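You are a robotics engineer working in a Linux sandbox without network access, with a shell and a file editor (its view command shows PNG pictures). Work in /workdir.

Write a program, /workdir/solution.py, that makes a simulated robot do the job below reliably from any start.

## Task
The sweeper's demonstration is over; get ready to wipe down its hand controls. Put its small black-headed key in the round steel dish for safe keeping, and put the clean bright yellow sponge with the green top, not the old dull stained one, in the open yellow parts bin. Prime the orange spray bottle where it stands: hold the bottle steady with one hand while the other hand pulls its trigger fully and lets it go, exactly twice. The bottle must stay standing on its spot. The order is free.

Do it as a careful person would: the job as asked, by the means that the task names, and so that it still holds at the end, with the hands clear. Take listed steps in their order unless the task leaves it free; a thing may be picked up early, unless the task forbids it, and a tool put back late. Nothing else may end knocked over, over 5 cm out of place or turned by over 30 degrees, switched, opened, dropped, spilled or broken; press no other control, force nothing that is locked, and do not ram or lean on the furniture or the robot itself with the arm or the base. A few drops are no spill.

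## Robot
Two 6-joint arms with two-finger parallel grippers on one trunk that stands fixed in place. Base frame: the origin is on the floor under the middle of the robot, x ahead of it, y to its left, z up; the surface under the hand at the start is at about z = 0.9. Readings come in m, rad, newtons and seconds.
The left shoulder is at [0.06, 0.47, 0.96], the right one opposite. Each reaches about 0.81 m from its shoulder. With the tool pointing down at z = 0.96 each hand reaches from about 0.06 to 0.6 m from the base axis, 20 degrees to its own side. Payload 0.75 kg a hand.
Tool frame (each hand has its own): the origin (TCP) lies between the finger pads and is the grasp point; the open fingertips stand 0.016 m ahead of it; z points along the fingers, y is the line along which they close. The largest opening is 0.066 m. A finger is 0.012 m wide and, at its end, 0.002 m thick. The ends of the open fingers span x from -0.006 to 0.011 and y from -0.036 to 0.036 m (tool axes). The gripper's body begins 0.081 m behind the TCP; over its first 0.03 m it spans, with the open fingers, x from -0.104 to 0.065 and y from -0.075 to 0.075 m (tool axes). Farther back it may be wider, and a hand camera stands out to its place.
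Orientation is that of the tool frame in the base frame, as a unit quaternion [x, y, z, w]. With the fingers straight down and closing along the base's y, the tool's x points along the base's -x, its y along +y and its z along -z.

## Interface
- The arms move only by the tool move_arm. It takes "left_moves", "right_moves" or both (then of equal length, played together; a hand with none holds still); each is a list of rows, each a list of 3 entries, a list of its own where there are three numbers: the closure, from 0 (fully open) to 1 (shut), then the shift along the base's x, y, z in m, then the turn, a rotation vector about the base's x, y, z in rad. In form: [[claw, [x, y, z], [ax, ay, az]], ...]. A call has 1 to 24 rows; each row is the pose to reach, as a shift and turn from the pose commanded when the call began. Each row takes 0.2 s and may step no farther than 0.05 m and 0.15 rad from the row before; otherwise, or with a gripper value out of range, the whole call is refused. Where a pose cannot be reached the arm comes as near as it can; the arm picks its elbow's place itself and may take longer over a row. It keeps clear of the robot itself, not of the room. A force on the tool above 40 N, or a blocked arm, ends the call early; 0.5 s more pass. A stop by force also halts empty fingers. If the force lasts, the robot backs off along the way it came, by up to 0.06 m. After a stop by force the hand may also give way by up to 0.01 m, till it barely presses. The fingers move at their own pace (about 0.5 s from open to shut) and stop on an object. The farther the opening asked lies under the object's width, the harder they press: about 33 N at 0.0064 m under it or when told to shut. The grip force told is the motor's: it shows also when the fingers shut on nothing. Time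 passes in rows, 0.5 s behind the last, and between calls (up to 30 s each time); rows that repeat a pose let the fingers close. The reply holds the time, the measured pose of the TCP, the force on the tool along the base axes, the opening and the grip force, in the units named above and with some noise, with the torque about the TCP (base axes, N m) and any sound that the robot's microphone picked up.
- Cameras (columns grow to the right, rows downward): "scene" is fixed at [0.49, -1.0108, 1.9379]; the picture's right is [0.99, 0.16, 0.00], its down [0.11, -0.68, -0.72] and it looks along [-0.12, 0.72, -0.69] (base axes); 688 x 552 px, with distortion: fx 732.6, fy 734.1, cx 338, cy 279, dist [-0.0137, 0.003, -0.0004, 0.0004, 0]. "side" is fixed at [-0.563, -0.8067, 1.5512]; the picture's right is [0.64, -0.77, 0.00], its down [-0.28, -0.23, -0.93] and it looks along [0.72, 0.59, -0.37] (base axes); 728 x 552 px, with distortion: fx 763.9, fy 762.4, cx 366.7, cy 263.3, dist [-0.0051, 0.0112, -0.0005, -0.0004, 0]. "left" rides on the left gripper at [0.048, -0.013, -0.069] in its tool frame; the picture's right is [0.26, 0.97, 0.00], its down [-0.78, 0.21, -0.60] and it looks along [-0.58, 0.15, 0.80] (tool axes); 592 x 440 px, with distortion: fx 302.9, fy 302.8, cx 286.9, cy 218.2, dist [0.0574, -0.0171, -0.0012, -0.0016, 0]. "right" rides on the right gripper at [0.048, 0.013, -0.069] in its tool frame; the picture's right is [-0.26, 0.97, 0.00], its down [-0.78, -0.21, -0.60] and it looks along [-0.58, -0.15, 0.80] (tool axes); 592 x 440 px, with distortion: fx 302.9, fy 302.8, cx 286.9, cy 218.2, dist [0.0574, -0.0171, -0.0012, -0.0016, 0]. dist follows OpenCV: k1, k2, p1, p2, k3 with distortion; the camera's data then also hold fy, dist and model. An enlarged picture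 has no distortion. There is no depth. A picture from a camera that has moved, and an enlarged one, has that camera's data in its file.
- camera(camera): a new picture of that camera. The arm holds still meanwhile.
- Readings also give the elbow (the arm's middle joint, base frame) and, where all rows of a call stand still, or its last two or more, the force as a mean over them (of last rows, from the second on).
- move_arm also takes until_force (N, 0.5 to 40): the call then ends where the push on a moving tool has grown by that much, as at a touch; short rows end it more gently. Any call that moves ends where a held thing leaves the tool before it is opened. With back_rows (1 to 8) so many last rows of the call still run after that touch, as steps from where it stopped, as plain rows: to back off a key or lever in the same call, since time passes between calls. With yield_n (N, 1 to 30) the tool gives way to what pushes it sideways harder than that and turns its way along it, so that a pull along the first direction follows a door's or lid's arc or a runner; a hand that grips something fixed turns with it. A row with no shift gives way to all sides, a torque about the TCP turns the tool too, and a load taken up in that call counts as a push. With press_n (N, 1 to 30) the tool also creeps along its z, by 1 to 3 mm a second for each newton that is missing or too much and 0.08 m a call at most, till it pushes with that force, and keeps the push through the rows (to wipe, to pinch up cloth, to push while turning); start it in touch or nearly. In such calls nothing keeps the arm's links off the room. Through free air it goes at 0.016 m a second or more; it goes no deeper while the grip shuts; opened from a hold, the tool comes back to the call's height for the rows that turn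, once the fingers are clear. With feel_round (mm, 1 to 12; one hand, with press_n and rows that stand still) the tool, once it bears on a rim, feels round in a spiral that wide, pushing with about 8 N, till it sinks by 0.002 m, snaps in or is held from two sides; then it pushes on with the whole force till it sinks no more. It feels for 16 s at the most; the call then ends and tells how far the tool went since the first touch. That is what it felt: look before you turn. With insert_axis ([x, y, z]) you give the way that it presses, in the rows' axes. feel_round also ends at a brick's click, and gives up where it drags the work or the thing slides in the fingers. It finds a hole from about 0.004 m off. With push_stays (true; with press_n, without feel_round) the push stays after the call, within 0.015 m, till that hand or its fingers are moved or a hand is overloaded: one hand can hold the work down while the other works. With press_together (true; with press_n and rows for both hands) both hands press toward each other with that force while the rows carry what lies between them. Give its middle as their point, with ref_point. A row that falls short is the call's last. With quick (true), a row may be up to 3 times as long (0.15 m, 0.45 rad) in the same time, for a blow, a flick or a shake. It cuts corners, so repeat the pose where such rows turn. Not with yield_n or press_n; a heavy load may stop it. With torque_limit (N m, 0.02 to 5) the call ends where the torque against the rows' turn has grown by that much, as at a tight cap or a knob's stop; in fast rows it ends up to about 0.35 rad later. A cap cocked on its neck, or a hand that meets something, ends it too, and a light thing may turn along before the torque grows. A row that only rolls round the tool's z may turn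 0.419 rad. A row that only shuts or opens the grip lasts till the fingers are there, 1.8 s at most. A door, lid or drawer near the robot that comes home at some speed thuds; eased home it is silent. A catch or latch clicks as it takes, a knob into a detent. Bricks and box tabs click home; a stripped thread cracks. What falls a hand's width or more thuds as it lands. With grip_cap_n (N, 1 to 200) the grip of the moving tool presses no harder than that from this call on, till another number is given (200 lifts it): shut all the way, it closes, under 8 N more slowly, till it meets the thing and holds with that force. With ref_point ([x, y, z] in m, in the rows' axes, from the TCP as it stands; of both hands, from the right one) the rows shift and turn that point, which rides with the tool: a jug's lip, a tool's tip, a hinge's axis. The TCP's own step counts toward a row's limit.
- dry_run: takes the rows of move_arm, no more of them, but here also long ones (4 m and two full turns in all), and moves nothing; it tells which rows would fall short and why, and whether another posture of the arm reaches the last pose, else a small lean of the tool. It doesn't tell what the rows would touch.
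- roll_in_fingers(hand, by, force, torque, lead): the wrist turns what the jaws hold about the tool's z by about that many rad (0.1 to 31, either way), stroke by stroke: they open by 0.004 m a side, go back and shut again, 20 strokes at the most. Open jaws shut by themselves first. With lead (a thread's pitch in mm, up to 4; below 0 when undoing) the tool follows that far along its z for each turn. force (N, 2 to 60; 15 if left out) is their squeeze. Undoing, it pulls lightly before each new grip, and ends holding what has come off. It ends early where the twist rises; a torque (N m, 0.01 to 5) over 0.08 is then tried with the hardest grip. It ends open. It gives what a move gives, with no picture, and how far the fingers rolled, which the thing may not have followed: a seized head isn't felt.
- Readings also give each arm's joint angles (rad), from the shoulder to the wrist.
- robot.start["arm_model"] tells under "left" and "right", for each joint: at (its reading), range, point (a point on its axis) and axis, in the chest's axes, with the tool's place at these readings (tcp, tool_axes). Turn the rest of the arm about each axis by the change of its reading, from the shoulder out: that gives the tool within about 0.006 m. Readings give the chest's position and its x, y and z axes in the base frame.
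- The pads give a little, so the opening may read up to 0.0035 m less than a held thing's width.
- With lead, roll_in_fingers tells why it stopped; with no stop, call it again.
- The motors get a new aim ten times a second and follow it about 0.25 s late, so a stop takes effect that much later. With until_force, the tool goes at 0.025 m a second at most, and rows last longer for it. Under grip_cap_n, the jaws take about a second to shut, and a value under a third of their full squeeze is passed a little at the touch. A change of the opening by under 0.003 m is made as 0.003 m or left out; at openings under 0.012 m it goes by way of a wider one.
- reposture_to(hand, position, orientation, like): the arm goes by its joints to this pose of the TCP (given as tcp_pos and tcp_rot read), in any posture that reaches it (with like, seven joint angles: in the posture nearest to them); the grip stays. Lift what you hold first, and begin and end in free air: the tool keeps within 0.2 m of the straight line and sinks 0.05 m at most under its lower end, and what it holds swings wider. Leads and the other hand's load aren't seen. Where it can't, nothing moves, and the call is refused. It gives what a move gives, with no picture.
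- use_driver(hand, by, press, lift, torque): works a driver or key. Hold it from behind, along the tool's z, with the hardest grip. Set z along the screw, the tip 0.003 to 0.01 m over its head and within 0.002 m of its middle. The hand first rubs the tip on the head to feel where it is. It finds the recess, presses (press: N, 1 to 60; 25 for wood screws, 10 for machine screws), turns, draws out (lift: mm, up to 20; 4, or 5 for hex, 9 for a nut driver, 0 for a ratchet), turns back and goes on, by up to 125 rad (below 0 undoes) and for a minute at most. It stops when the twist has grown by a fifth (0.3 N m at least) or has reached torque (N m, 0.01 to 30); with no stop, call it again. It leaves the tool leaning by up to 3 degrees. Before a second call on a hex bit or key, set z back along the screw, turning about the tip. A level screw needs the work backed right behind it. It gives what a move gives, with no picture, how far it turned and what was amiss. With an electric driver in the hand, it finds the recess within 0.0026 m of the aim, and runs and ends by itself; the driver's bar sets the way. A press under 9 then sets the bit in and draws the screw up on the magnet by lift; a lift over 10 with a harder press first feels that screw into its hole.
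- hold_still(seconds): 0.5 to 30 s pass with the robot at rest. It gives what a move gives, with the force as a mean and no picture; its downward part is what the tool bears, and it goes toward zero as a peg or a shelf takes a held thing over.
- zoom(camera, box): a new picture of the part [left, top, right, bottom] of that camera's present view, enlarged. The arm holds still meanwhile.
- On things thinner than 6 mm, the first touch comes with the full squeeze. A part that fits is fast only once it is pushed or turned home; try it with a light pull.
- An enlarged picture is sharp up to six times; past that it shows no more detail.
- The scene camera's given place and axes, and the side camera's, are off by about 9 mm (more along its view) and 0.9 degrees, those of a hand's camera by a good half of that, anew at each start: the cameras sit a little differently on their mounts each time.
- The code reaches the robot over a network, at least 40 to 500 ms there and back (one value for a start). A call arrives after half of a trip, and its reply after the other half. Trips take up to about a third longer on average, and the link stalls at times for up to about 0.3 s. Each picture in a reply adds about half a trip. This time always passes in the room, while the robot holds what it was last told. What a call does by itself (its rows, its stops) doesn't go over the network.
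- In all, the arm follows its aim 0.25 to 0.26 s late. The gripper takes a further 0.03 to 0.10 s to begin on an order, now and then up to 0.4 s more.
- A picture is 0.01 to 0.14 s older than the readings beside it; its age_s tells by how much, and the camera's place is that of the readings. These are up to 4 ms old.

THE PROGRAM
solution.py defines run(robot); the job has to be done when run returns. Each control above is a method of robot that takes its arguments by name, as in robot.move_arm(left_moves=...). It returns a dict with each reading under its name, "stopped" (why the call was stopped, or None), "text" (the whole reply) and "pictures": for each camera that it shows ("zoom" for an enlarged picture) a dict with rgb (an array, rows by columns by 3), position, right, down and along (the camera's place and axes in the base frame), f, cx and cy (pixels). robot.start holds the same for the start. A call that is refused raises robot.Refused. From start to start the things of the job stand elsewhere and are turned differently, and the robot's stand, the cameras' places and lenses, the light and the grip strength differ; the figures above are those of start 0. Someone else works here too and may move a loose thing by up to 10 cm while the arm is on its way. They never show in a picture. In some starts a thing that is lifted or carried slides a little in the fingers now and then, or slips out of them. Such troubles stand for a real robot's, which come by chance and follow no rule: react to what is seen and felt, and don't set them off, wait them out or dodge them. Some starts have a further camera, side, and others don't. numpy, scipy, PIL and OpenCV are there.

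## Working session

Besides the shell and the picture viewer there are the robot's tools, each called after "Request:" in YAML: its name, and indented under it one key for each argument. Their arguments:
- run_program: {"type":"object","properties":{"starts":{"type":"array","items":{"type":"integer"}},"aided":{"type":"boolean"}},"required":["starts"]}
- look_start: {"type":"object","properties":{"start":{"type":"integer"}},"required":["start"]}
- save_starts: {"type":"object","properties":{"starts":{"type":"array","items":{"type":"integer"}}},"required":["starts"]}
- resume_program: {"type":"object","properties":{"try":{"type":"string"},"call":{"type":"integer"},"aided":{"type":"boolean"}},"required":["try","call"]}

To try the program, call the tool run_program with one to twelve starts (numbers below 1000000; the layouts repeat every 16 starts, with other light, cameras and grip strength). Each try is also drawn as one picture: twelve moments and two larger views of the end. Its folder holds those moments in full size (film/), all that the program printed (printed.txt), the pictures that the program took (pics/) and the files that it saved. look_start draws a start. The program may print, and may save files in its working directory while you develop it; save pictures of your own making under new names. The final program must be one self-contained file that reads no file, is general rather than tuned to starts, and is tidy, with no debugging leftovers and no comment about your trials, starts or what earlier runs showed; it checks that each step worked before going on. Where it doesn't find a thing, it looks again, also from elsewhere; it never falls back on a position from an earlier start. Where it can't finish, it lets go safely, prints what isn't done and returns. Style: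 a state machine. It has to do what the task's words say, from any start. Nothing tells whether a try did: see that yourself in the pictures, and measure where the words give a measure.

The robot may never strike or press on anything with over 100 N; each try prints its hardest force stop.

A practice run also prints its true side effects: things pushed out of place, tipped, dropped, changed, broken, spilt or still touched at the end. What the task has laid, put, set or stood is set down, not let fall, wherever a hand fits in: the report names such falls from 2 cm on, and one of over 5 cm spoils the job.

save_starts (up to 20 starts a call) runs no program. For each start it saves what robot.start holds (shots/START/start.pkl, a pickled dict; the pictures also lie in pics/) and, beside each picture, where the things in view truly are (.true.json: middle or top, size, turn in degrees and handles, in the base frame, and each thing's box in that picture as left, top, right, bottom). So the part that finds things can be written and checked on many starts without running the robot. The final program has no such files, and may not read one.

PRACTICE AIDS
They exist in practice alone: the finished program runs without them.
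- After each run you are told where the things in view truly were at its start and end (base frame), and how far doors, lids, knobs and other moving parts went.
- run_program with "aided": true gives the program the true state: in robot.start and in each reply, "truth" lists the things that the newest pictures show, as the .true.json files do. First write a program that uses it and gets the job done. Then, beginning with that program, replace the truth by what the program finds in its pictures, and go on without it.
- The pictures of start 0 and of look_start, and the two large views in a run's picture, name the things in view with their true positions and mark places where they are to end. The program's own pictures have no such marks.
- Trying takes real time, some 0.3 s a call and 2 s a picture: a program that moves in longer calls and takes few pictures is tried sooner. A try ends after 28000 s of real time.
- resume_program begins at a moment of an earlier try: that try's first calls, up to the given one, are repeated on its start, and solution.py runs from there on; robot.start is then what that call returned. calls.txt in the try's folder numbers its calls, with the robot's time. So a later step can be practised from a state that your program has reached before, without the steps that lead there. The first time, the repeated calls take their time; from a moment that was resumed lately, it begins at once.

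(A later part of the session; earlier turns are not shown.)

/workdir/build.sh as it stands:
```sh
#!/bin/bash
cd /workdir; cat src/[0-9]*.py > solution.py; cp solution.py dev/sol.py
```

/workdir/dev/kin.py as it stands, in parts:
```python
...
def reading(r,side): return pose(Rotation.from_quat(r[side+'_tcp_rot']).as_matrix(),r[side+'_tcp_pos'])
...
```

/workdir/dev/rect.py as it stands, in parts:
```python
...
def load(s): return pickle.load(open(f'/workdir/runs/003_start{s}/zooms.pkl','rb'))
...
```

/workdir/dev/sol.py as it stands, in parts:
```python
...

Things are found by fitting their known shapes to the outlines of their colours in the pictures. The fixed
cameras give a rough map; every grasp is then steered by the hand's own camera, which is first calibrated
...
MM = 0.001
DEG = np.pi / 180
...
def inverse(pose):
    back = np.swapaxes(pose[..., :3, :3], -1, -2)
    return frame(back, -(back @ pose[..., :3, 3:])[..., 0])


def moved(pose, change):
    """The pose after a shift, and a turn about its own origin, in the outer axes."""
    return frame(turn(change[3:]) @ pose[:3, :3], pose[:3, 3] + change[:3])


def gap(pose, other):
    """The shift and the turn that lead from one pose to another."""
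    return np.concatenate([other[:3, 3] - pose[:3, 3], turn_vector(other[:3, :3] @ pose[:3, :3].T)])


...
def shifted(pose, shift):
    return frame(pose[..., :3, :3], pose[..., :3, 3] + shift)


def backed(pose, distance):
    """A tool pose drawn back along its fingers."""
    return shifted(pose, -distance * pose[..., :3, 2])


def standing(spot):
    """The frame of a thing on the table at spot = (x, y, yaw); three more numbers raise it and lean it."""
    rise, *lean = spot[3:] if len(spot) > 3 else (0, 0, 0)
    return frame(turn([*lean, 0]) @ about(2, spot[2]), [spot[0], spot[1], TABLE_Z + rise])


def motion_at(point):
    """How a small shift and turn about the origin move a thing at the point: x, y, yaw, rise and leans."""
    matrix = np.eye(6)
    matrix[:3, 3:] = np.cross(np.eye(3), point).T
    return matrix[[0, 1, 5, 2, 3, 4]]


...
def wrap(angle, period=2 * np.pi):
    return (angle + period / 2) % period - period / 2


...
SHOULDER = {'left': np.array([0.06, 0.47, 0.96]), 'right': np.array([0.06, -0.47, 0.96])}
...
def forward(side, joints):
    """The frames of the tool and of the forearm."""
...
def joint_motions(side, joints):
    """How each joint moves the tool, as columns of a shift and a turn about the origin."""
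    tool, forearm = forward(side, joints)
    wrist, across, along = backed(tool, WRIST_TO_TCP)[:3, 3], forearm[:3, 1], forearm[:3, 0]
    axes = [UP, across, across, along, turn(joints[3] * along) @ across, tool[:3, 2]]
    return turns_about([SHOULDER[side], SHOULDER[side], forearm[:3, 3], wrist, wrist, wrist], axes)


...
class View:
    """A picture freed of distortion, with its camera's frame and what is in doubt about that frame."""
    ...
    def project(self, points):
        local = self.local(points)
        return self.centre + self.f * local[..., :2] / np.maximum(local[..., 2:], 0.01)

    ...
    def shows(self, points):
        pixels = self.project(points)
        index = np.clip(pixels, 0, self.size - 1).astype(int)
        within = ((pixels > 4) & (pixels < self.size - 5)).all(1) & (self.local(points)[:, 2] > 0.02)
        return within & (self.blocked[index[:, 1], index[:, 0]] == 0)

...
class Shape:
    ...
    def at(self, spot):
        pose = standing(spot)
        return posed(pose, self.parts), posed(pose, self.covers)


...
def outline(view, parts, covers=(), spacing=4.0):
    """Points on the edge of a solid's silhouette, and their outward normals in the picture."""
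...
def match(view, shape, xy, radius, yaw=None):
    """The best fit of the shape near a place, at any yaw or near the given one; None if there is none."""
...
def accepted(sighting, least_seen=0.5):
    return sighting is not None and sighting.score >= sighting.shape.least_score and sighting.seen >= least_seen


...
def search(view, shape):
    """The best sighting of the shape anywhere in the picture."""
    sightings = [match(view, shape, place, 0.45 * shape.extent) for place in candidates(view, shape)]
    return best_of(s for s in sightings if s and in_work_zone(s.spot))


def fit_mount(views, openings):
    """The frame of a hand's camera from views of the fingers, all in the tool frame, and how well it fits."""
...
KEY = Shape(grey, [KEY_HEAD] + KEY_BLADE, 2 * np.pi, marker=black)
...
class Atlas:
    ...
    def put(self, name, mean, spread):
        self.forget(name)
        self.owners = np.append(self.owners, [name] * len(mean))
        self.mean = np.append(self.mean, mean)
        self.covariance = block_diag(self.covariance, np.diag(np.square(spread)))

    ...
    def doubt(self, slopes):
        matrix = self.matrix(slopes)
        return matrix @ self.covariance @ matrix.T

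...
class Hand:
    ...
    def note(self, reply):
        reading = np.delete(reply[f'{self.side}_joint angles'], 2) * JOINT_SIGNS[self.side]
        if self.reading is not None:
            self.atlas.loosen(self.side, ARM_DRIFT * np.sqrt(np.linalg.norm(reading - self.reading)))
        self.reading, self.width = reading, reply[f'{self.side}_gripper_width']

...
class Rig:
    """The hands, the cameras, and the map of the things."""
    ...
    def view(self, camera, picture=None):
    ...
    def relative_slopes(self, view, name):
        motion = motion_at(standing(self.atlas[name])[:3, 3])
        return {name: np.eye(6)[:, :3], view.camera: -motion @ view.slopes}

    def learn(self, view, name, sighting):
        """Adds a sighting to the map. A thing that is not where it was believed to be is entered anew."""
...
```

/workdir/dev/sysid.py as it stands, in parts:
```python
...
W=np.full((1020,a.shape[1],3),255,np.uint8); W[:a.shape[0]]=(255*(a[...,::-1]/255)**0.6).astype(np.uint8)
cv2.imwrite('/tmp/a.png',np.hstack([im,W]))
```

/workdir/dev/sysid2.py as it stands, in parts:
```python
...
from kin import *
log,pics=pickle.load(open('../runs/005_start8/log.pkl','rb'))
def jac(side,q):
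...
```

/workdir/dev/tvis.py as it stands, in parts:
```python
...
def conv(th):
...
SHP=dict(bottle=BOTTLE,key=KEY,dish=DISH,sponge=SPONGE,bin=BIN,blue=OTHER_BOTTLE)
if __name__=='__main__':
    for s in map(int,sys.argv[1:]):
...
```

Request:
run_program:
  starts: [8,19,37]
  aided: true

```text
start 8: the program ran to its end; ended at 186 s after 177 calls; force stops 0; side effects: none; picture: runs/007_start8/film.png
truly, at the start (base frame, m): sweeper key middle [0.52, 0.149, 0.903], turned -180.0 degrees; steel parts dish middle [0.562, 0.313, 0.921], turned -66.0 degrees; sponge middle [0.49, -0.164, 0.916]; parts bin middle [0.543, -0.396, 0.962], turned -37.0 degrees; degreaser spray middle [0.56, 0.01, 1.035], turned 72.0 degrees; degreaser spray trigger middle [0.549, -0.025, 1.125], turned to -0.0 degrees (shut 0.0, open 20.0); glass cleaner spray trigger middle [0.736, -0.483, 1.125], turned to -0.0 degrees (shut 0.0, open 20.0)
truly, at the end (base frame, m): sweeper key middle [0.52, 0.149, 0.903], turned -180.0 degrees; steel parts dish middle [0.562, 0.313, 0.921], turned -66.0 degrees; sponge middle [0.49, -0.164, 0.916]; parts bin middle [0.543, -0.396, 0.962], turned -37.0 degrees; degreaser spray middle [0.56, 0.01, 1.035], turned 72.0 degrees; degreaser spray trigger middle [0.549, -0.025, 1.125], turned to -0.0 degrees (shut 0.0, open 20.0); glass cleaner spray trigger middle [0.736, -0.483, 1.125], turned to -0.0 degrees (shut 0.0, open 20.0)
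truly, parts that move: degreaser spray trigger turns from 0 (shut) to 20 (open) degrees: -0 at the start, -0 to -0 on the way, -0 at the end; glass cleaner spray trigger turns from 0 (shut) to 20 (open) degrees: -0 at the start, -0 to -0 on the way, -0 at the end
left cal 0.7842465753424658 [-4.2 -1.  -2.   0.4  0.4  2.7]
no ik [-0.74  0.51  0.2  -0.    1.91  0.  ]
no ik [-0.29  0.17  1.37 -1.34  0.99  2.99]
no ik [-0.25  0.14  1.35 -1.32  1.04  2.94]
no ik [-0.3   0.58  0.2  -0.    2.19  0.  ]
right cal 0.9649122807017544 [ 0.6 -0.2 -1.6  0.4 -3.9 -4. ]
no ik [ 0.77  0.53  0.2  -0.    1.89  0.  ]
no ik [ 0.34  0.23  1.29  1.32  0.98 -2.96]
no ik [ 0.3   0.19  1.27  1.3   1.03 -2.91]
[3.1 1.8 1.3 1.5 1.8 1.2] [ 7.7 11.9  4.9  3.4  5.6  3.3]

start 19: the program ran to its end; ended at 207 s after 184 calls; force stops 0; side effects: none; picture: runs/007_start19/film.png
truly, at the start (base frame, m): sweeper key middle [0.47, 0.099, 0.903], turned -180.0 degrees; steel parts dish middle [0.512, 0.304, 0.921], turned 32.0 degrees; sponge middle [0.588, -0.168, 0.916]; parts bin middle [0.508, -0.399, 0.962], turned -160.0 degrees; degreaser spray middle [0.553, 0.029, 1.035], turned -155.0 degrees; degreaser spray trigger middle [0.586, 0.045, 1.125], turned to -0.0 degrees (shut 0.0, open 20.0); glass cleaner spray trigger middle [0.686, -0.533, 1.125], turned to -0.0 degrees (shut 0.0, open 20.0)
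truly, at the end (base frame, m): sweeper key middle [0.47, 0.099, 0.903], turned -180.0 degrees; steel parts dish middle [0.512, 0.304, 0.921], turned 32.0 degrees; sponge middle [0.588, -0.168, 0.916]; parts bin middle [0.508, -0.399, 0.962], turned -160.0 degrees; degreaser spray middle [0.553, 0.029, 1.035], turned -155.0 degrees; degreaser spray trigger middle [0.586, 0.045, 1.125], turned to -0.0 degrees (shut 0.0, open 20.0); glass cleaner spray trigger middle [0.686, -0.533, 1.125], turned to -0.0 degrees (shut 0.0, open 20.0)
truly, parts that move: degreaser spray trigger turns from 0 (shut) to 20 (open) degrees: -0 at the start, -0 to -0 on the way, -0 at the end; glass cleaner spray trigger turns from 0 (shut) to 20 (open) degrees: -0 at the start, -0 to -0 on the way, -0 at the end
left cal 0.9962962962962963 [ 1.4 -4.  -3.8  2.8  1.   1.3]
no ik [-0.73  0.49  0.2   0.    1.94 -0.  ]
no ik [-0.26  0.12  1.44 -1.36  1.01  3.01]
no ik [-0.22  0.08  1.42 -1.33  1.06  2.96]
right cal 0.9966216216216216 [-2.3 -4.4 -1.4 -1.7 -7.2  7.8]
no ik [ 0.79  0.53  0.2   0.    1.89 -0.  ]
no ik [ 0.36  0.24  1.27  1.32  0.98 -2.95]
no ik [ 0.32  0.2   1.26  1.3   1.03 -2.9 ]
[3.4 2.2 1.4 1.5 1.7 1.6] [13.1 11.8  7.6  3.5  5.8  3.6]

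start 37: the program ran to its end; ended at 231 s after 186 calls; force stops 0; side effects: none; picture: runs/007_start37/film.png
truly, at the start (base frame, m): sweeper key middle [0.47, 0.149, 0.903], turned -180.0 degrees; steel parts dish middle [0.556, 0.337, 0.921], turned 154.0 degrees; sponge middle [0.474, -0.203, 0.916]; parts bin middle [0.556, -0.416, 0.962], turned -173.0 degrees; degreaser spray middle [0.547, 0.051, 1.035], turned 120.0 degrees; degreaser spray trigger middle [0.565, 0.019, 1.125], turned to -0.0 degrees (shut 0.0, open 20.0); glass cleaner spray trigger middle [0.686, -0.483, 1.125], turned to -0.0 degrees (shut 0.0, open 20.0)
truly, at the end (base frame, m): sweeper key middle [0.47, 0.149, 0.903], turned -180.0 degrees; steel parts dish middle [0.556, 0.337, 0.921], turned 154.0 degrees; sponge middle [0.474, -0.203, 0.916]; parts bin middle [0.556, -0.416, 0.962], turned -173.0 degrees; degreaser spray middle [0.547, 0.051, 1.035], turned 120.0 degrees; degreaser spray trigger middle [0.565, 0.019, 1.125], turned to -0.0 degrees (shut 0.0, open 20.0); glass cleaner spray trigger middle [0.686, -0.483, 1.125], turned to -0.0 degrees (shut 0.0, open 20.0)
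truly, parts that move: degreaser spray trigger turns from 0 (shut) to 20 (open) degrees: -0 at the start, -0 to -0 on the way, -0 at the end; glass cleaner spray trigger turns from 0 (shut) to 20 (open) degrees: -0 at the start, -0 to -0 on the way, -0 at the end
left cal 0.9876543209876543 [-1.2  0.9  5.2 -2.  -0.9 -0.1]
no ik [-0.71  0.46  0.2   0.    1.96 -0.  ]
no ik [-0.21  0.05  1.52 -1.37  1.03  3.04]
no ik [-0.17  0.02  1.5  -1.34  1.08  2.99]
no ik [-0.26  0.52  0.3  -0.    2.15  0.  ]
right cal 0.9958333333333333 [  9.2   0.4 -12.2  -0.7   2.1   1.8]
no ik [ 0.82  0.55  0.2  -0.    1.87  0.  ]
no ik [ 0.41  0.29  1.2   1.3   0.97 -2.92]
[3.3 2.5 1.9 1.4 1.8 1.2] [10.5  8.4  5.   3.1  4.3  5. ]
```

```bash
cd /workdir && ./build.sh && cat > dev/replay.py <<'EOF'
import sys,pickle,time
from sol import *
from tvis import conv,SHP
class Fake:
    Refused=KeyError
    def __init__(s,start): s.start=start
def draw(v,items,w=370):
    im=np.clip(v.rgb,0,255).astype(np.uint8); im[v.blocked>0]//=2; im[v.blocked>0,2]+=60
    for g in items:
        P,n=outline(v,*g.shape.at(g.spot),2)
        for p in v.project(P): cv2.circle(im,tuple(int(x) for x in np.rint(p)),1,(0,255,255) if accepted(g,0.3) else (255,0,255),-1)
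    return cv2.resize(im,(w,int(w*.75)),interpolation=cv2.INTER_AREA)
def sheet(ims,path,cols=4):
    ims=list(ims)
    while len(ims)%cols: ims.append(ims[0]*0)
    cv2.imwrite(path,np.vstack([np.hstack(ims[i:i+cols]) for i in range(0,len(ims),cols)])[...,::-1])
if __name__=='__main__':
    start,log=pickle.load(open(sys.argv[1]+'/log.pkl','rb')); T=conv({t['name']:t for t in start['truth']}); rig=Rig(Fake(start)); cal={s:[] for s in SHOULDER}; ims=[]; data=[]
    for cam in rig.fixed_cameras:
        v=rig.view(cam,start['pictures'][cam])
        for n,sh in SHP.items():
            g=search(v,sh)
            if accepted(g) and n!='key': rig.learn(v,n,g)
        print(cam,{n:((rig.atlas[n]-T[n])[:2]*1000).round().tolist() for n in rig.shapes if n in T})
    rig.atlas.put('key',T['key'],(.02,.02,.2)); rig.shapes['key']=KEY
    for n,k,r in log:
        if n!='camera':
            for h in rig.hands.values(): h.note(r)
            continue
        side=k['camera']; h=rig.hands[side]; pic=r['pictures'][side]
        if len(cal[side])<2:
            cal[side].append((View(pic,correction=inverse(forward(side,h.reading)[0])),h.width))
            if len(cal[side])==2:
                given=cal[side][0][0].pose; m,s=fit_mount(*zip(*cal[side])); h.mount_fix=m@inverse(given)
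            continue
        v=rig.view(side,pic); items=[]; out=[]; t0=time.time()
        for n in ['bottle','bin','dish','sponge','key','blue']:
            if n not in rig.shapes: continue
            sh=rig.shapes[n]; sp=rig.atlas[n]
            if v.shows(np.vstack(sh.at(sp)[0])).mean()<0.2: continue
            D=rig.atlas.doubt(rig.relative_slopes(v,n)); g=match(v,sh,sp,0.015+3*np.sqrt(np.trace(D[:2,:2])),sp[2])
            if g is None: out.append(n+' none'); continue
            items.append(g); d=g.spot-np.append(sp,[0,0,0])
            out.append('%s%s %.2f %.2f [%.0f %.0f %.0f|%.1f %.1f %.1f]'%(n,'' if accepted(g,.3) else '?',g.score,g.seen,*(d[[0,1,3]]*1000),*(d[[4,5,2]]/DEG)))
            if accepted(g,.3): data.append((side,len(ims),n,h.reading.copy(),h.pose,g.spot,g.information,g.pull,v.pose)); rig.learn(v,n,g)
        ims.append(draw(v,items)); print(side[0],len(ims),'; '.join(out),'%.1fs'%(time.time()-t0))
    for s in SHOULDER: print(s,(rig.atlas[s][:6]/DEG).round(1),(rig.atlas[s][6:]*1000).round())
    print({n:((rig.atlas[n]-T[n])*[1000,1000,1/DEG]).round().tolist() for n in rig.shapes if n in T})
    sheet(ims,'/tmp/a.png',5); pickle.dump((T,data),open(sys.argv[1]+'/data.pkl','wb'))
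EOF
cd dev; python replay.py ../runs/007_start19
```

```text
scene {'bottle': [3.0, 3.0], 'sponge': [2.0, 1.0], 'bin': [2.0, 0.0]}
side {'bottle': [4.0, 1.0], 'sponge': [3.0, -2.0], 'bin': [2.0, -3.0], 'dish': [4.0, 2.0]}
l 1 bottle 0.92 0.63 [-13 -16 8|-3.3 1.8 0.3]; bin 0.88 0.46 [7 -3 2|-0.2 -0.4 0.8]; sponge 0.95 0.92 [0 -1 -2|0.2 0.2 -0.0] 0.1s
l 2 bottle? 0.55 0.12 [-21 4 -2|0.0 0.2 -4.1] 0.0s
l 3 bottle? 0.90 0.08 [-2 4 -5|0.6 0.4 -0.6] 0.0s
l 4 bottle 0.96 0.43 [-5 7 0|0.1 -0.0 -2.0]; bin? 0.93 0.25 [11 -9 2|-0.3 -0.6 0.7] 0.1s
l 5 bottle? 0.94 0.25 [7 5 -1|-0.0 0.2 -1.2]; bin? 0.91 0.25 [19 5 2|-0.1 -0.0 0.9] 0.1s
l 6 bottle? 0.96 0.20 [7 6 -2|0.2 0.0 -2.1]; bin? 0.69 0.25 [22 -26 -2|0.0 -0.0 -1.1] 0.1s
l 7 bottle 0.92 0.76 [9 4 -5|0.1 0.1 1.4]; bin none; sponge none; key 0.97 1.00 [-0 -0 1|0.0 0.0 -0.2] 0.1s
l 8 bottle 0.97 0.68 [-3 -6 1|-0.3 0.4 -0.0]; bin 0.96 0.77 [1 5 1|-0.1 0.0 0.3]; sponge 0.67 1.00 [1 1 -2|0.3 0.2 0.1] 0.1s
l 9 bottle 0.82 0.67 [-0 -3 -2|0.3 -0.0 -0.1]; dish 0.88 0.41 [-1 0 2|0.1 0.0 0.5]; sponge? 0.19 0.21 [-5 -7 0|-0.0 -0.0 -1.6] 0.1s
l 10 dish 0.96 0.81 [-5 1 9|-0.0 -0.6 -0.1]; key 0.92 1.00 [1 4 0|-0.0 0.0 1.0] 0.0s
l 11 bottle 0.89 0.93 [1 -3 -7|0.4 0.6 0.9]; bin 0.96 0.79 [-0 -3 1|-0.1 -0.1 0.4]; dish 0.93 1.00 [-0 3 5|0.2 -0.0 0.1]; sponge none; key 0.90 1.00 [-0 -0 0|-0.0 0.0 0.2] 0.1s
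l 12 dish 0.94 0.68 [1 -2 4|-0.3 -0.5 0.0] 0.0s
r 13 bottle 0.82 0.43 [-21 6 -6|3.8 4.5 -1.5]; dish 0.91 0.50 [-2 2 5|0.6 0.3 -0.1] 0.1s
r 14 bottle? 0.97 0.08 [6 1 4|0.5 -0.2 -1.3] 0.0s
r 15 bottle? 0.90 0.07 [2 2 5|1.0 -0.1 -1.8] 0.0s
r 16 bottle? 0.94 0.23 [-0 5 1|0.6 0.4 0.3] 0.0s
r 17 bottle? 0.94 0.21 [-7 10 0|0.2 0.8 0.6] 0.0s
r 18 bottle? 0.85 0.18 [-8 6 1|-0.2 0.7 1.0] 0.0s
r 19 bottle 0.93 0.89 [-8 6 -0|0.1 0.5 1.4]; dish? 0.30 1.00 [-3 -4 4|0.6 -0.1 -0.1]; sponge? 0.86 0.20 [2 2 -0|-0.0 0.0 0.2]; key 0.79 1.00 [-3 -1 -1|-0.1 -0.0 1.1] 0.1s
r 20 bottle 0.92 0.48 [7 2 3|0.5 -0.2 -0.5]; dish 0.98 1.00 [-0 -3 2|0.6 -0.1 -0.1] 0.0s
r 21 bin? 0.83 0.27 [-1 5 -1|-0.2 -0.1 -0.3]; sponge 0.88 0.80 [1 5 -5|-0.2 0.4 -0.4] 0.0s
r 22 bin 0.78 0.45 [-4 3 3|-0.2 0.7 -0.5]; sponge 0.93 0.58 [1 -1 -2|-0.2 0.1 0.2] 0.0s
r 23 bottle 0.83 0.70 [-1 -5 1|-0.1 -0.4 0.4]; bin 0.74 0.55 [-2 2 3|-0.3 -0.0 0.0]; dish 0.96 1.00 [-1 -1 1|0.2 -0.2 -0.2]; sponge 0.63 1.00 [1 -1 -0|-0.0 0.1 -0.2]; key? 0.39 1.00 [-0 -2 -0|-0.0 -0.0 0.0] 0.1s
r 24 bin 0.80 0.46 [0 1 -0|-0.0 0.0 -0.6] 0.0s
left [-0.6  0.9 -0.7  2.   1.   2.1] [ 3. -1. -8.]
right [ 1.1  0.3 -0.1 -3.4 -2.1 -4.8] [-6. -4. -0.]
{'bottle': [2.0, -1.0, 1.0], 'sponge': [3.0, -4.0, -0.0], 'bin': [2.0, -4.0, 360.0], 'dish': [0.0, -2.0, 0.0], 'key': [1.0, -1.0, 0.0]}
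```

View /tmp/a.png

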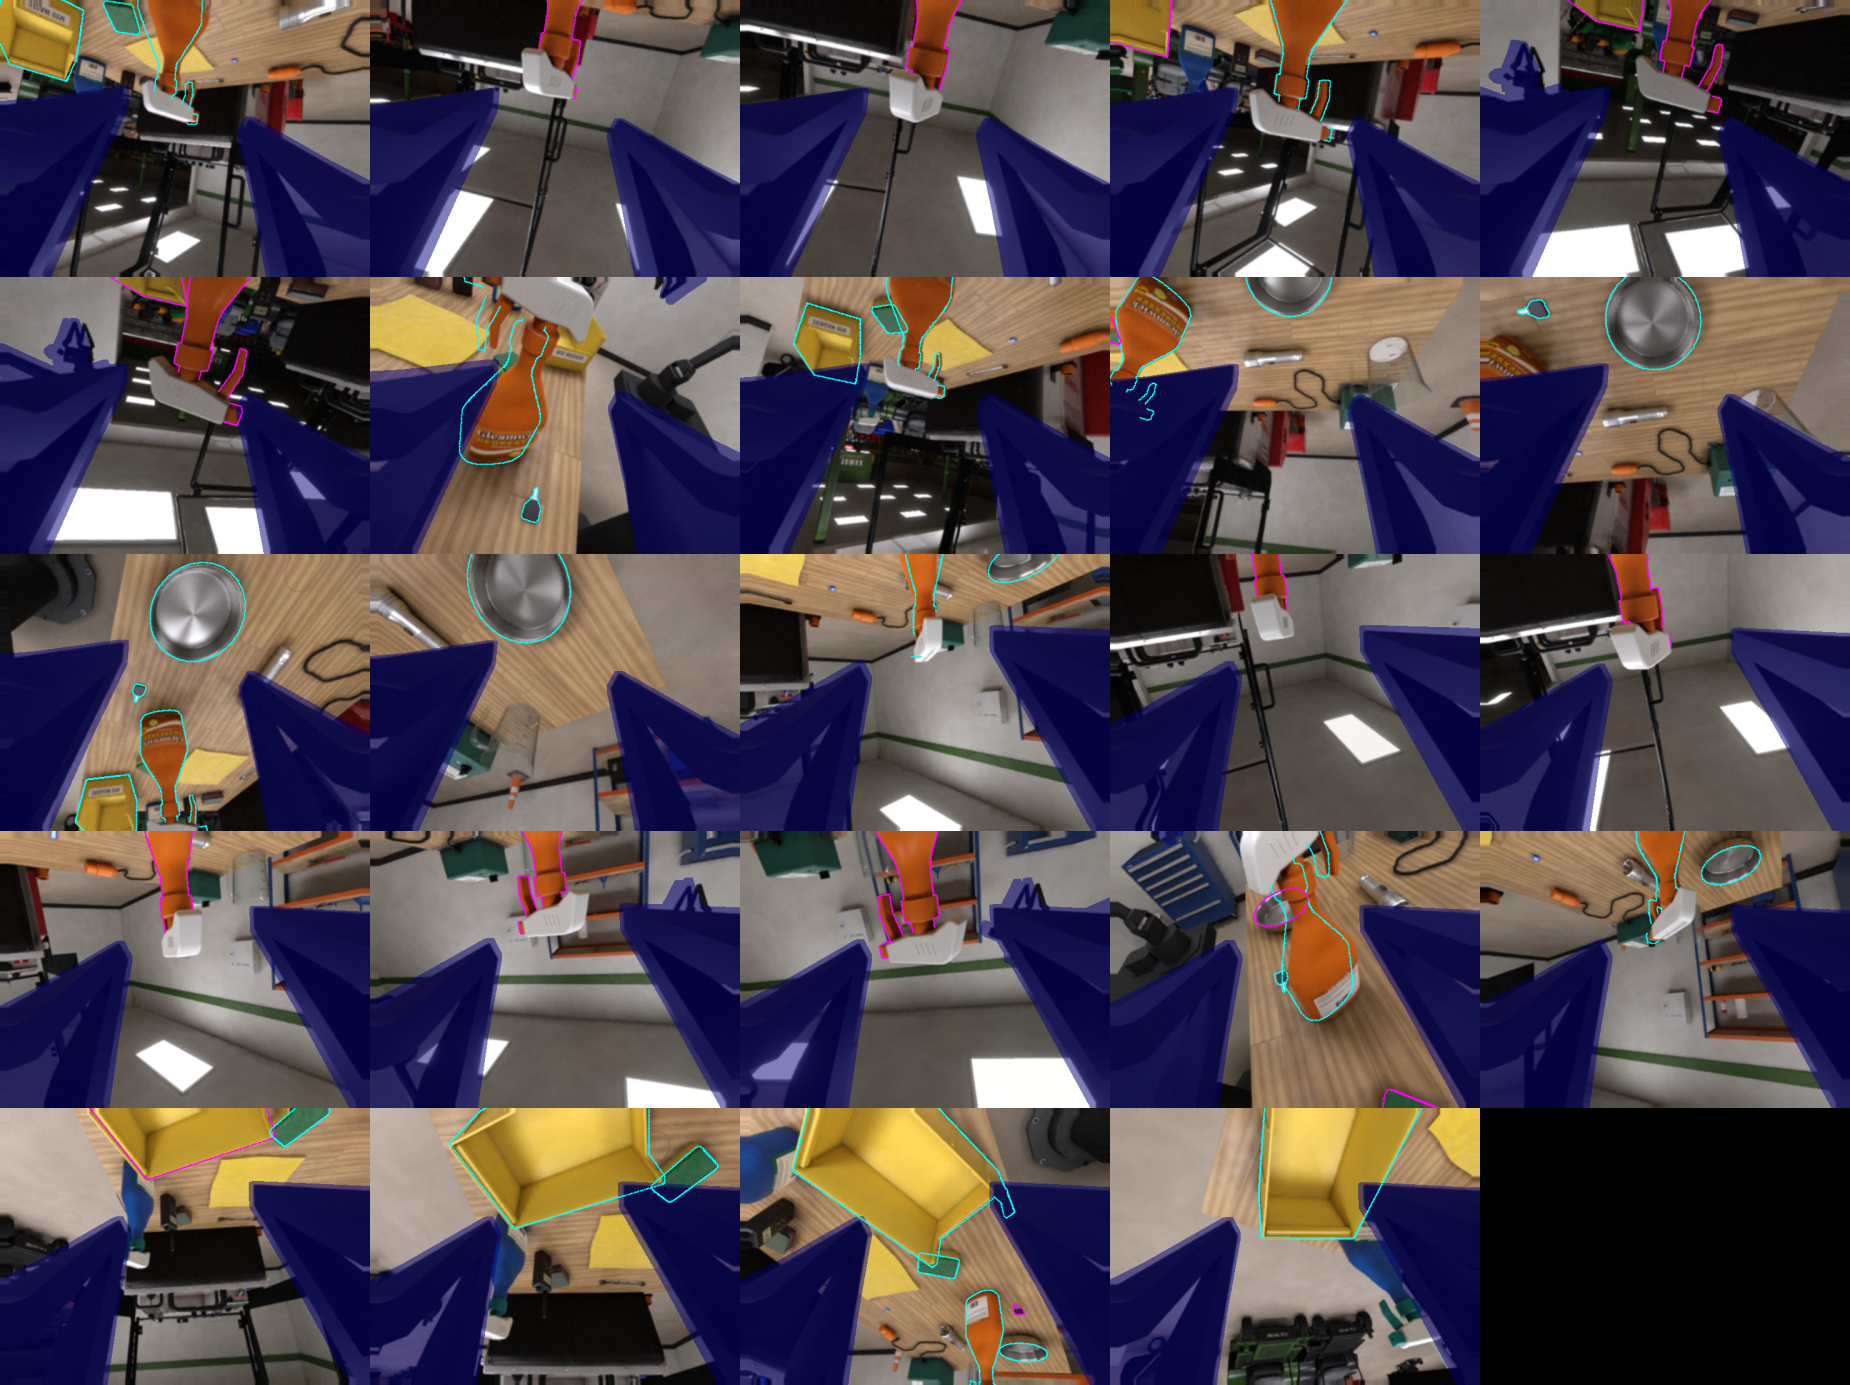

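```bash
cd /workdir/dev; for s in 8 37; do python replay.py ../runs/007_start$s | tail -3; done; cat > armfit.py <<'EOF'
import pickle,sys
from sol import *
from tvis import SHP
from scipy.optimize import least_squares
for run in sys.argv[1:]:
    T,data=pickle.load(open(run+'/data.pkl','rb'))
    for side in SHOULDER:
        D=[d for d in data if d[0]==side and d[2] in T and d[2]!='blue']
        pre=[]
        for _,k,n,q,H,spot,I,pull,C in D:
            blur=np.linalg.inv(np.eye(6)+I@np.diag(np.array([1.5*MM,1.5*MM,1*DEG,2*MM,.5*DEG,.5*DEG])**2)); I2=blur@I; w,V=np.linalg.eigh((I2+I2.T)/2); S=(V*np.sqrt(np.maximum(w,0))).T
            ml=np.linalg.lstsq(I+1e-3*np.eye(6),pull,rcond=None)[0]
            J=joint_motions(side,q); tool,fa=forward(side,q)
            com=backed(tool,0.11)[:3,3]; tau=0.8*np.array([-(motion_at(com)@J[:,j])[3] for j in range(6)]); tau[:3]+=0.8*np.array([-(motion_at(fa[:3,3]+0.15*fa[:3,0])@J[:,j])[3] for j in range(3)])
            pre.append((q,inverse(H)@standing(spot+ml),S,n,tau,k))
        def res(x,mode,raw=False):
            out=[]
            for q,rel,S,n,tau,k in pre:
                dq=x[:6]+(x[9:15]*tau if mode>=2 else 0)
                P=shifted(forward(side,q+dq)[0],x[6:9]*(mode>=1))
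                if mode>=3: P=P@moved(np.eye(4),x[15:21])
                P=P@rel; t=T[n].copy(); y=np.arctan2(P[1,0],P[0,0]); t[2]=y+wrap(t[2]-y,SHP[n].period) if SHP[n].period else y
                g=gap(standing(t),P)[[0,1,5,2,3,4]]; out.append(g if raw else S@g)
            return np.array(out) if raw else np.concatenate(out+[x/np.array([.1]*6+[.01]*3+[.3]*6+[.003]*3+[.02]*3)])
        for mode in range(4):
            s=least_squares(res,np.zeros(21),args=(mode,),loss='soft_l1'); g=res(s.x,mode,True)
            print(run[-8:],side,mode,'cost %.0f'%s.cost,len(pre),(s.x[:6]/DEG).round(1),(s.x[6:9]*1000).round(),(s.x[9:15]).round(2) if mode>=2 else '',(s.x[15:]*1000).round() if mode>2 else '','med',np.median(abs(g[:,[0,1,3]]),0).round(4)*1000)
EOF
python armfit.py ../runs/007_start{8,19,37}
```

```text
left [-1.5  1.6 -0.9  4.2  0.2  0.3] [ 7.  1. -4.]
right [-1.5  0.6 -0.7  0.3  1.   0.4] [-13.   0.  -0.]
{'bottle': [3.0, -3.0, -1.0], 'dish': [7.0, -2.0, -1.0], 'sponge': [-2.0, -4.0, -1.0], 'bin': [-2.0, -5.0, 179.0], 'blue': [-24.0, -23.0, 165.0], 'key': [5.0, -2.0, -1.0]}
left [-0.6  0.9 -0.5  3.2  1.9 -1.8] [ 4.  0. -5.]
right [-0.4 -0.2  0.3  0.5 -1.1 -0.2] [-6.  2. -1.]
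{'bottle': [-0.0, 3.0, -0.0], 'dish': [-2.0, 3.0, 1.0], 'sponge': [-1.0, -0.0, 0.0], 'bin': [-2.0, 2.0, 360.0], 'key': [-0.0, 4.0, -1.0]}
7_start8 left 0 cost 600 16 [-1.6  1.7 -1.9  4.4  1.2 -0.5] [0. 0. 0.]   med [1.8 4.4 4.8]
7_start8 left 1 cost 592 16 [-1.1 -0.3 -0.2  4.7  1.2 -0.6] [  4. -10.  -5.]   med [2.2 2.3 3.7]
7_start8 left 2 cost 591 16 [-1.2 -0.3  0.5  4.6  1.3 -0.6] [ 6. -9. -6.] [ 0.   -0.01 -0.01 -0.02 -0.18  0.  ]  med [3.4 3.7 3.7]
7_start8 left 3 cost 589 16 [-1.1 -0.6  0.1  4.9  1.8 -0.8] [  8. -11.  -7.] [-0.   -0.01  0.02 -0.06 -0.24  0.  ] [-1. -2. -0. -0. -1. -1.] med [3.9 3.5 3.3]
7_start8 right 0 cost 252 10 [ 0.1 -0.1 -0.1 -0.5  0.2 -0.5] [0. 0. 0.]   med [1.1 1.4 1.7]
7_start8 right 1 cost 252 10 [-0.1  0.4 -0.5 -0.5  0.2 -0.6] [-3.  1.  2.]   med [1.3 1.4 1.1]
7_start8 right 2 cost 250 10 [-0.2  2.1 -0.8 -0.4 -0.  -0.7] [-7. -0.  4.] [ 0.   -0.03 -0.01 -0.07  0.03  0.  ]  med [0.9 1.8 1.8]
7_start8 right 3 cost 250 10 [-0.1  2.8  0.3 -0.3 -0.2 -0.7] [-7. -2.  4.] [-0.   -0.05 -0.07 -0.06  0.09  0.  ] [-1.  1.  1.  6. -3. -0.] med [0.7 1.9 2.1]
_start19 left 0 cost 20 18 [-0.7  1.2 -1.5  2.3  1.6  2. ] [0. 0. 0.]   med [3.2 2.6 4.2]
_start19 left 1 cost 17 18 [-0.9 -0.5 -0.   2.5  1.6  1.8] [ 7. -3. -5.]   med [2.8 2.2 5.1]
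_start19 left 2 cost 16 18 [-1.   0.3  0.4  2.4  1.6  1.8] [ 8. -2. -4.] [ 0.   -0.02 -0.02 -0.01 -0.08  0.  ]  med [2.8 2.6 5.4]
_start19 left 3 cost 13 18 [-1.1  0.2  0.6  2.1  1.5  1.7] [ 7.  0. -4.] [-0.   -0.01 -0.05  0.02 -0.   -0.  ] [-0.  0.  1. -6.  2.  1.] med [2.5 2.9 5.1]
_start19 right 0 cost 9 14 [ 1.3 -0.5  0.8 -3.4 -1.8 -4.2] [0. 0. 0.]   med [1.2 1.8 0.9]
_start19 right 1 cost 8 14 [ 1.1  0.3  0.1 -3.4 -1.8 -4.3] [-4.  1.  2.]   med [1.1 1.  1.2]
_start19 right 2 cost 6 14 [ 1.   0.1 -0.6 -3.5 -2.2 -4.4] [-8.  2.  1.] [ 0.    0.    0.04 -0.06  0.15  0.  ]  med [1.  1.9 1.3]
_start19 right 3 cost 6 14 [ 1.  -0.1 -0.5 -3.5 -2.3 -4.3] [-7.  2.  2.] [ 0.    0.01  0.04 -0.02  0.18  0.  ] [ 0.  0.  1.  1. -0. -2.] med [0.9 1.9 1.2]
_start37 left 0 cost 20 16 [-0.9  1.8 -2.   3.1  2.5 -2.1] [0. 0. 0.]   med [1.4 2.2 5.6]
_start37 left 1 cost 15 16 [-0.9  0.2 -0.1  3.3  2.3 -2. ] [ 7. -5.  0.]   med [1.6 2.2 4.6]
_start37 left 2 cost 14 16 [-1.   0.9  1.   3.3  2.3 -2. ] [ 8. -3.  0.] [-0.   -0.03 -0.04 -0.   -0.08  0.  ]  med [1.3 2.5 4.5]
_start37 left 3 cost 12 16 [-1.1  0.7  1.7  3.2  2.2 -2. ] [ 9. -3.  0.] [-0.   -0.02 -0.07  0.02 -0.02  0.  ] [-1. -1.  1. -4. -1. -1.] med [1.2 1.8 5.3]
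_start37 right 0 cost 12 15 [-0.2 -0.1  0.2  0.6 -0.5  0.1] [0. 0. 0.]   med [1.1 1.5 1.2]
_start37 right 1 cost 11 15 [-0.3  0.6 -0.3  0.8 -0.6  0.1] [-3. -1.  3.]   med [1.  1.5 1.6]
_start37 right 2 cost 6 15 [-0.5  1.2 -1.2  0.6 -1.  -0. ] [-6. -1.  3.] [ 0.   -0.01  0.04 -0.12  0.11  0.  ]  med [0.7 1.2 0.9]
_start37 right 3 cost 4 15 [-0.3  0.3 -0.6  0.6 -1.1  0.1] [-4. -2.  4.] [ 0.   -0.    0.04 -0.06  0.11 -0.  ] [1. 0. 1. 3. 1. 0.] med [0.8 1.3 0.9]
```

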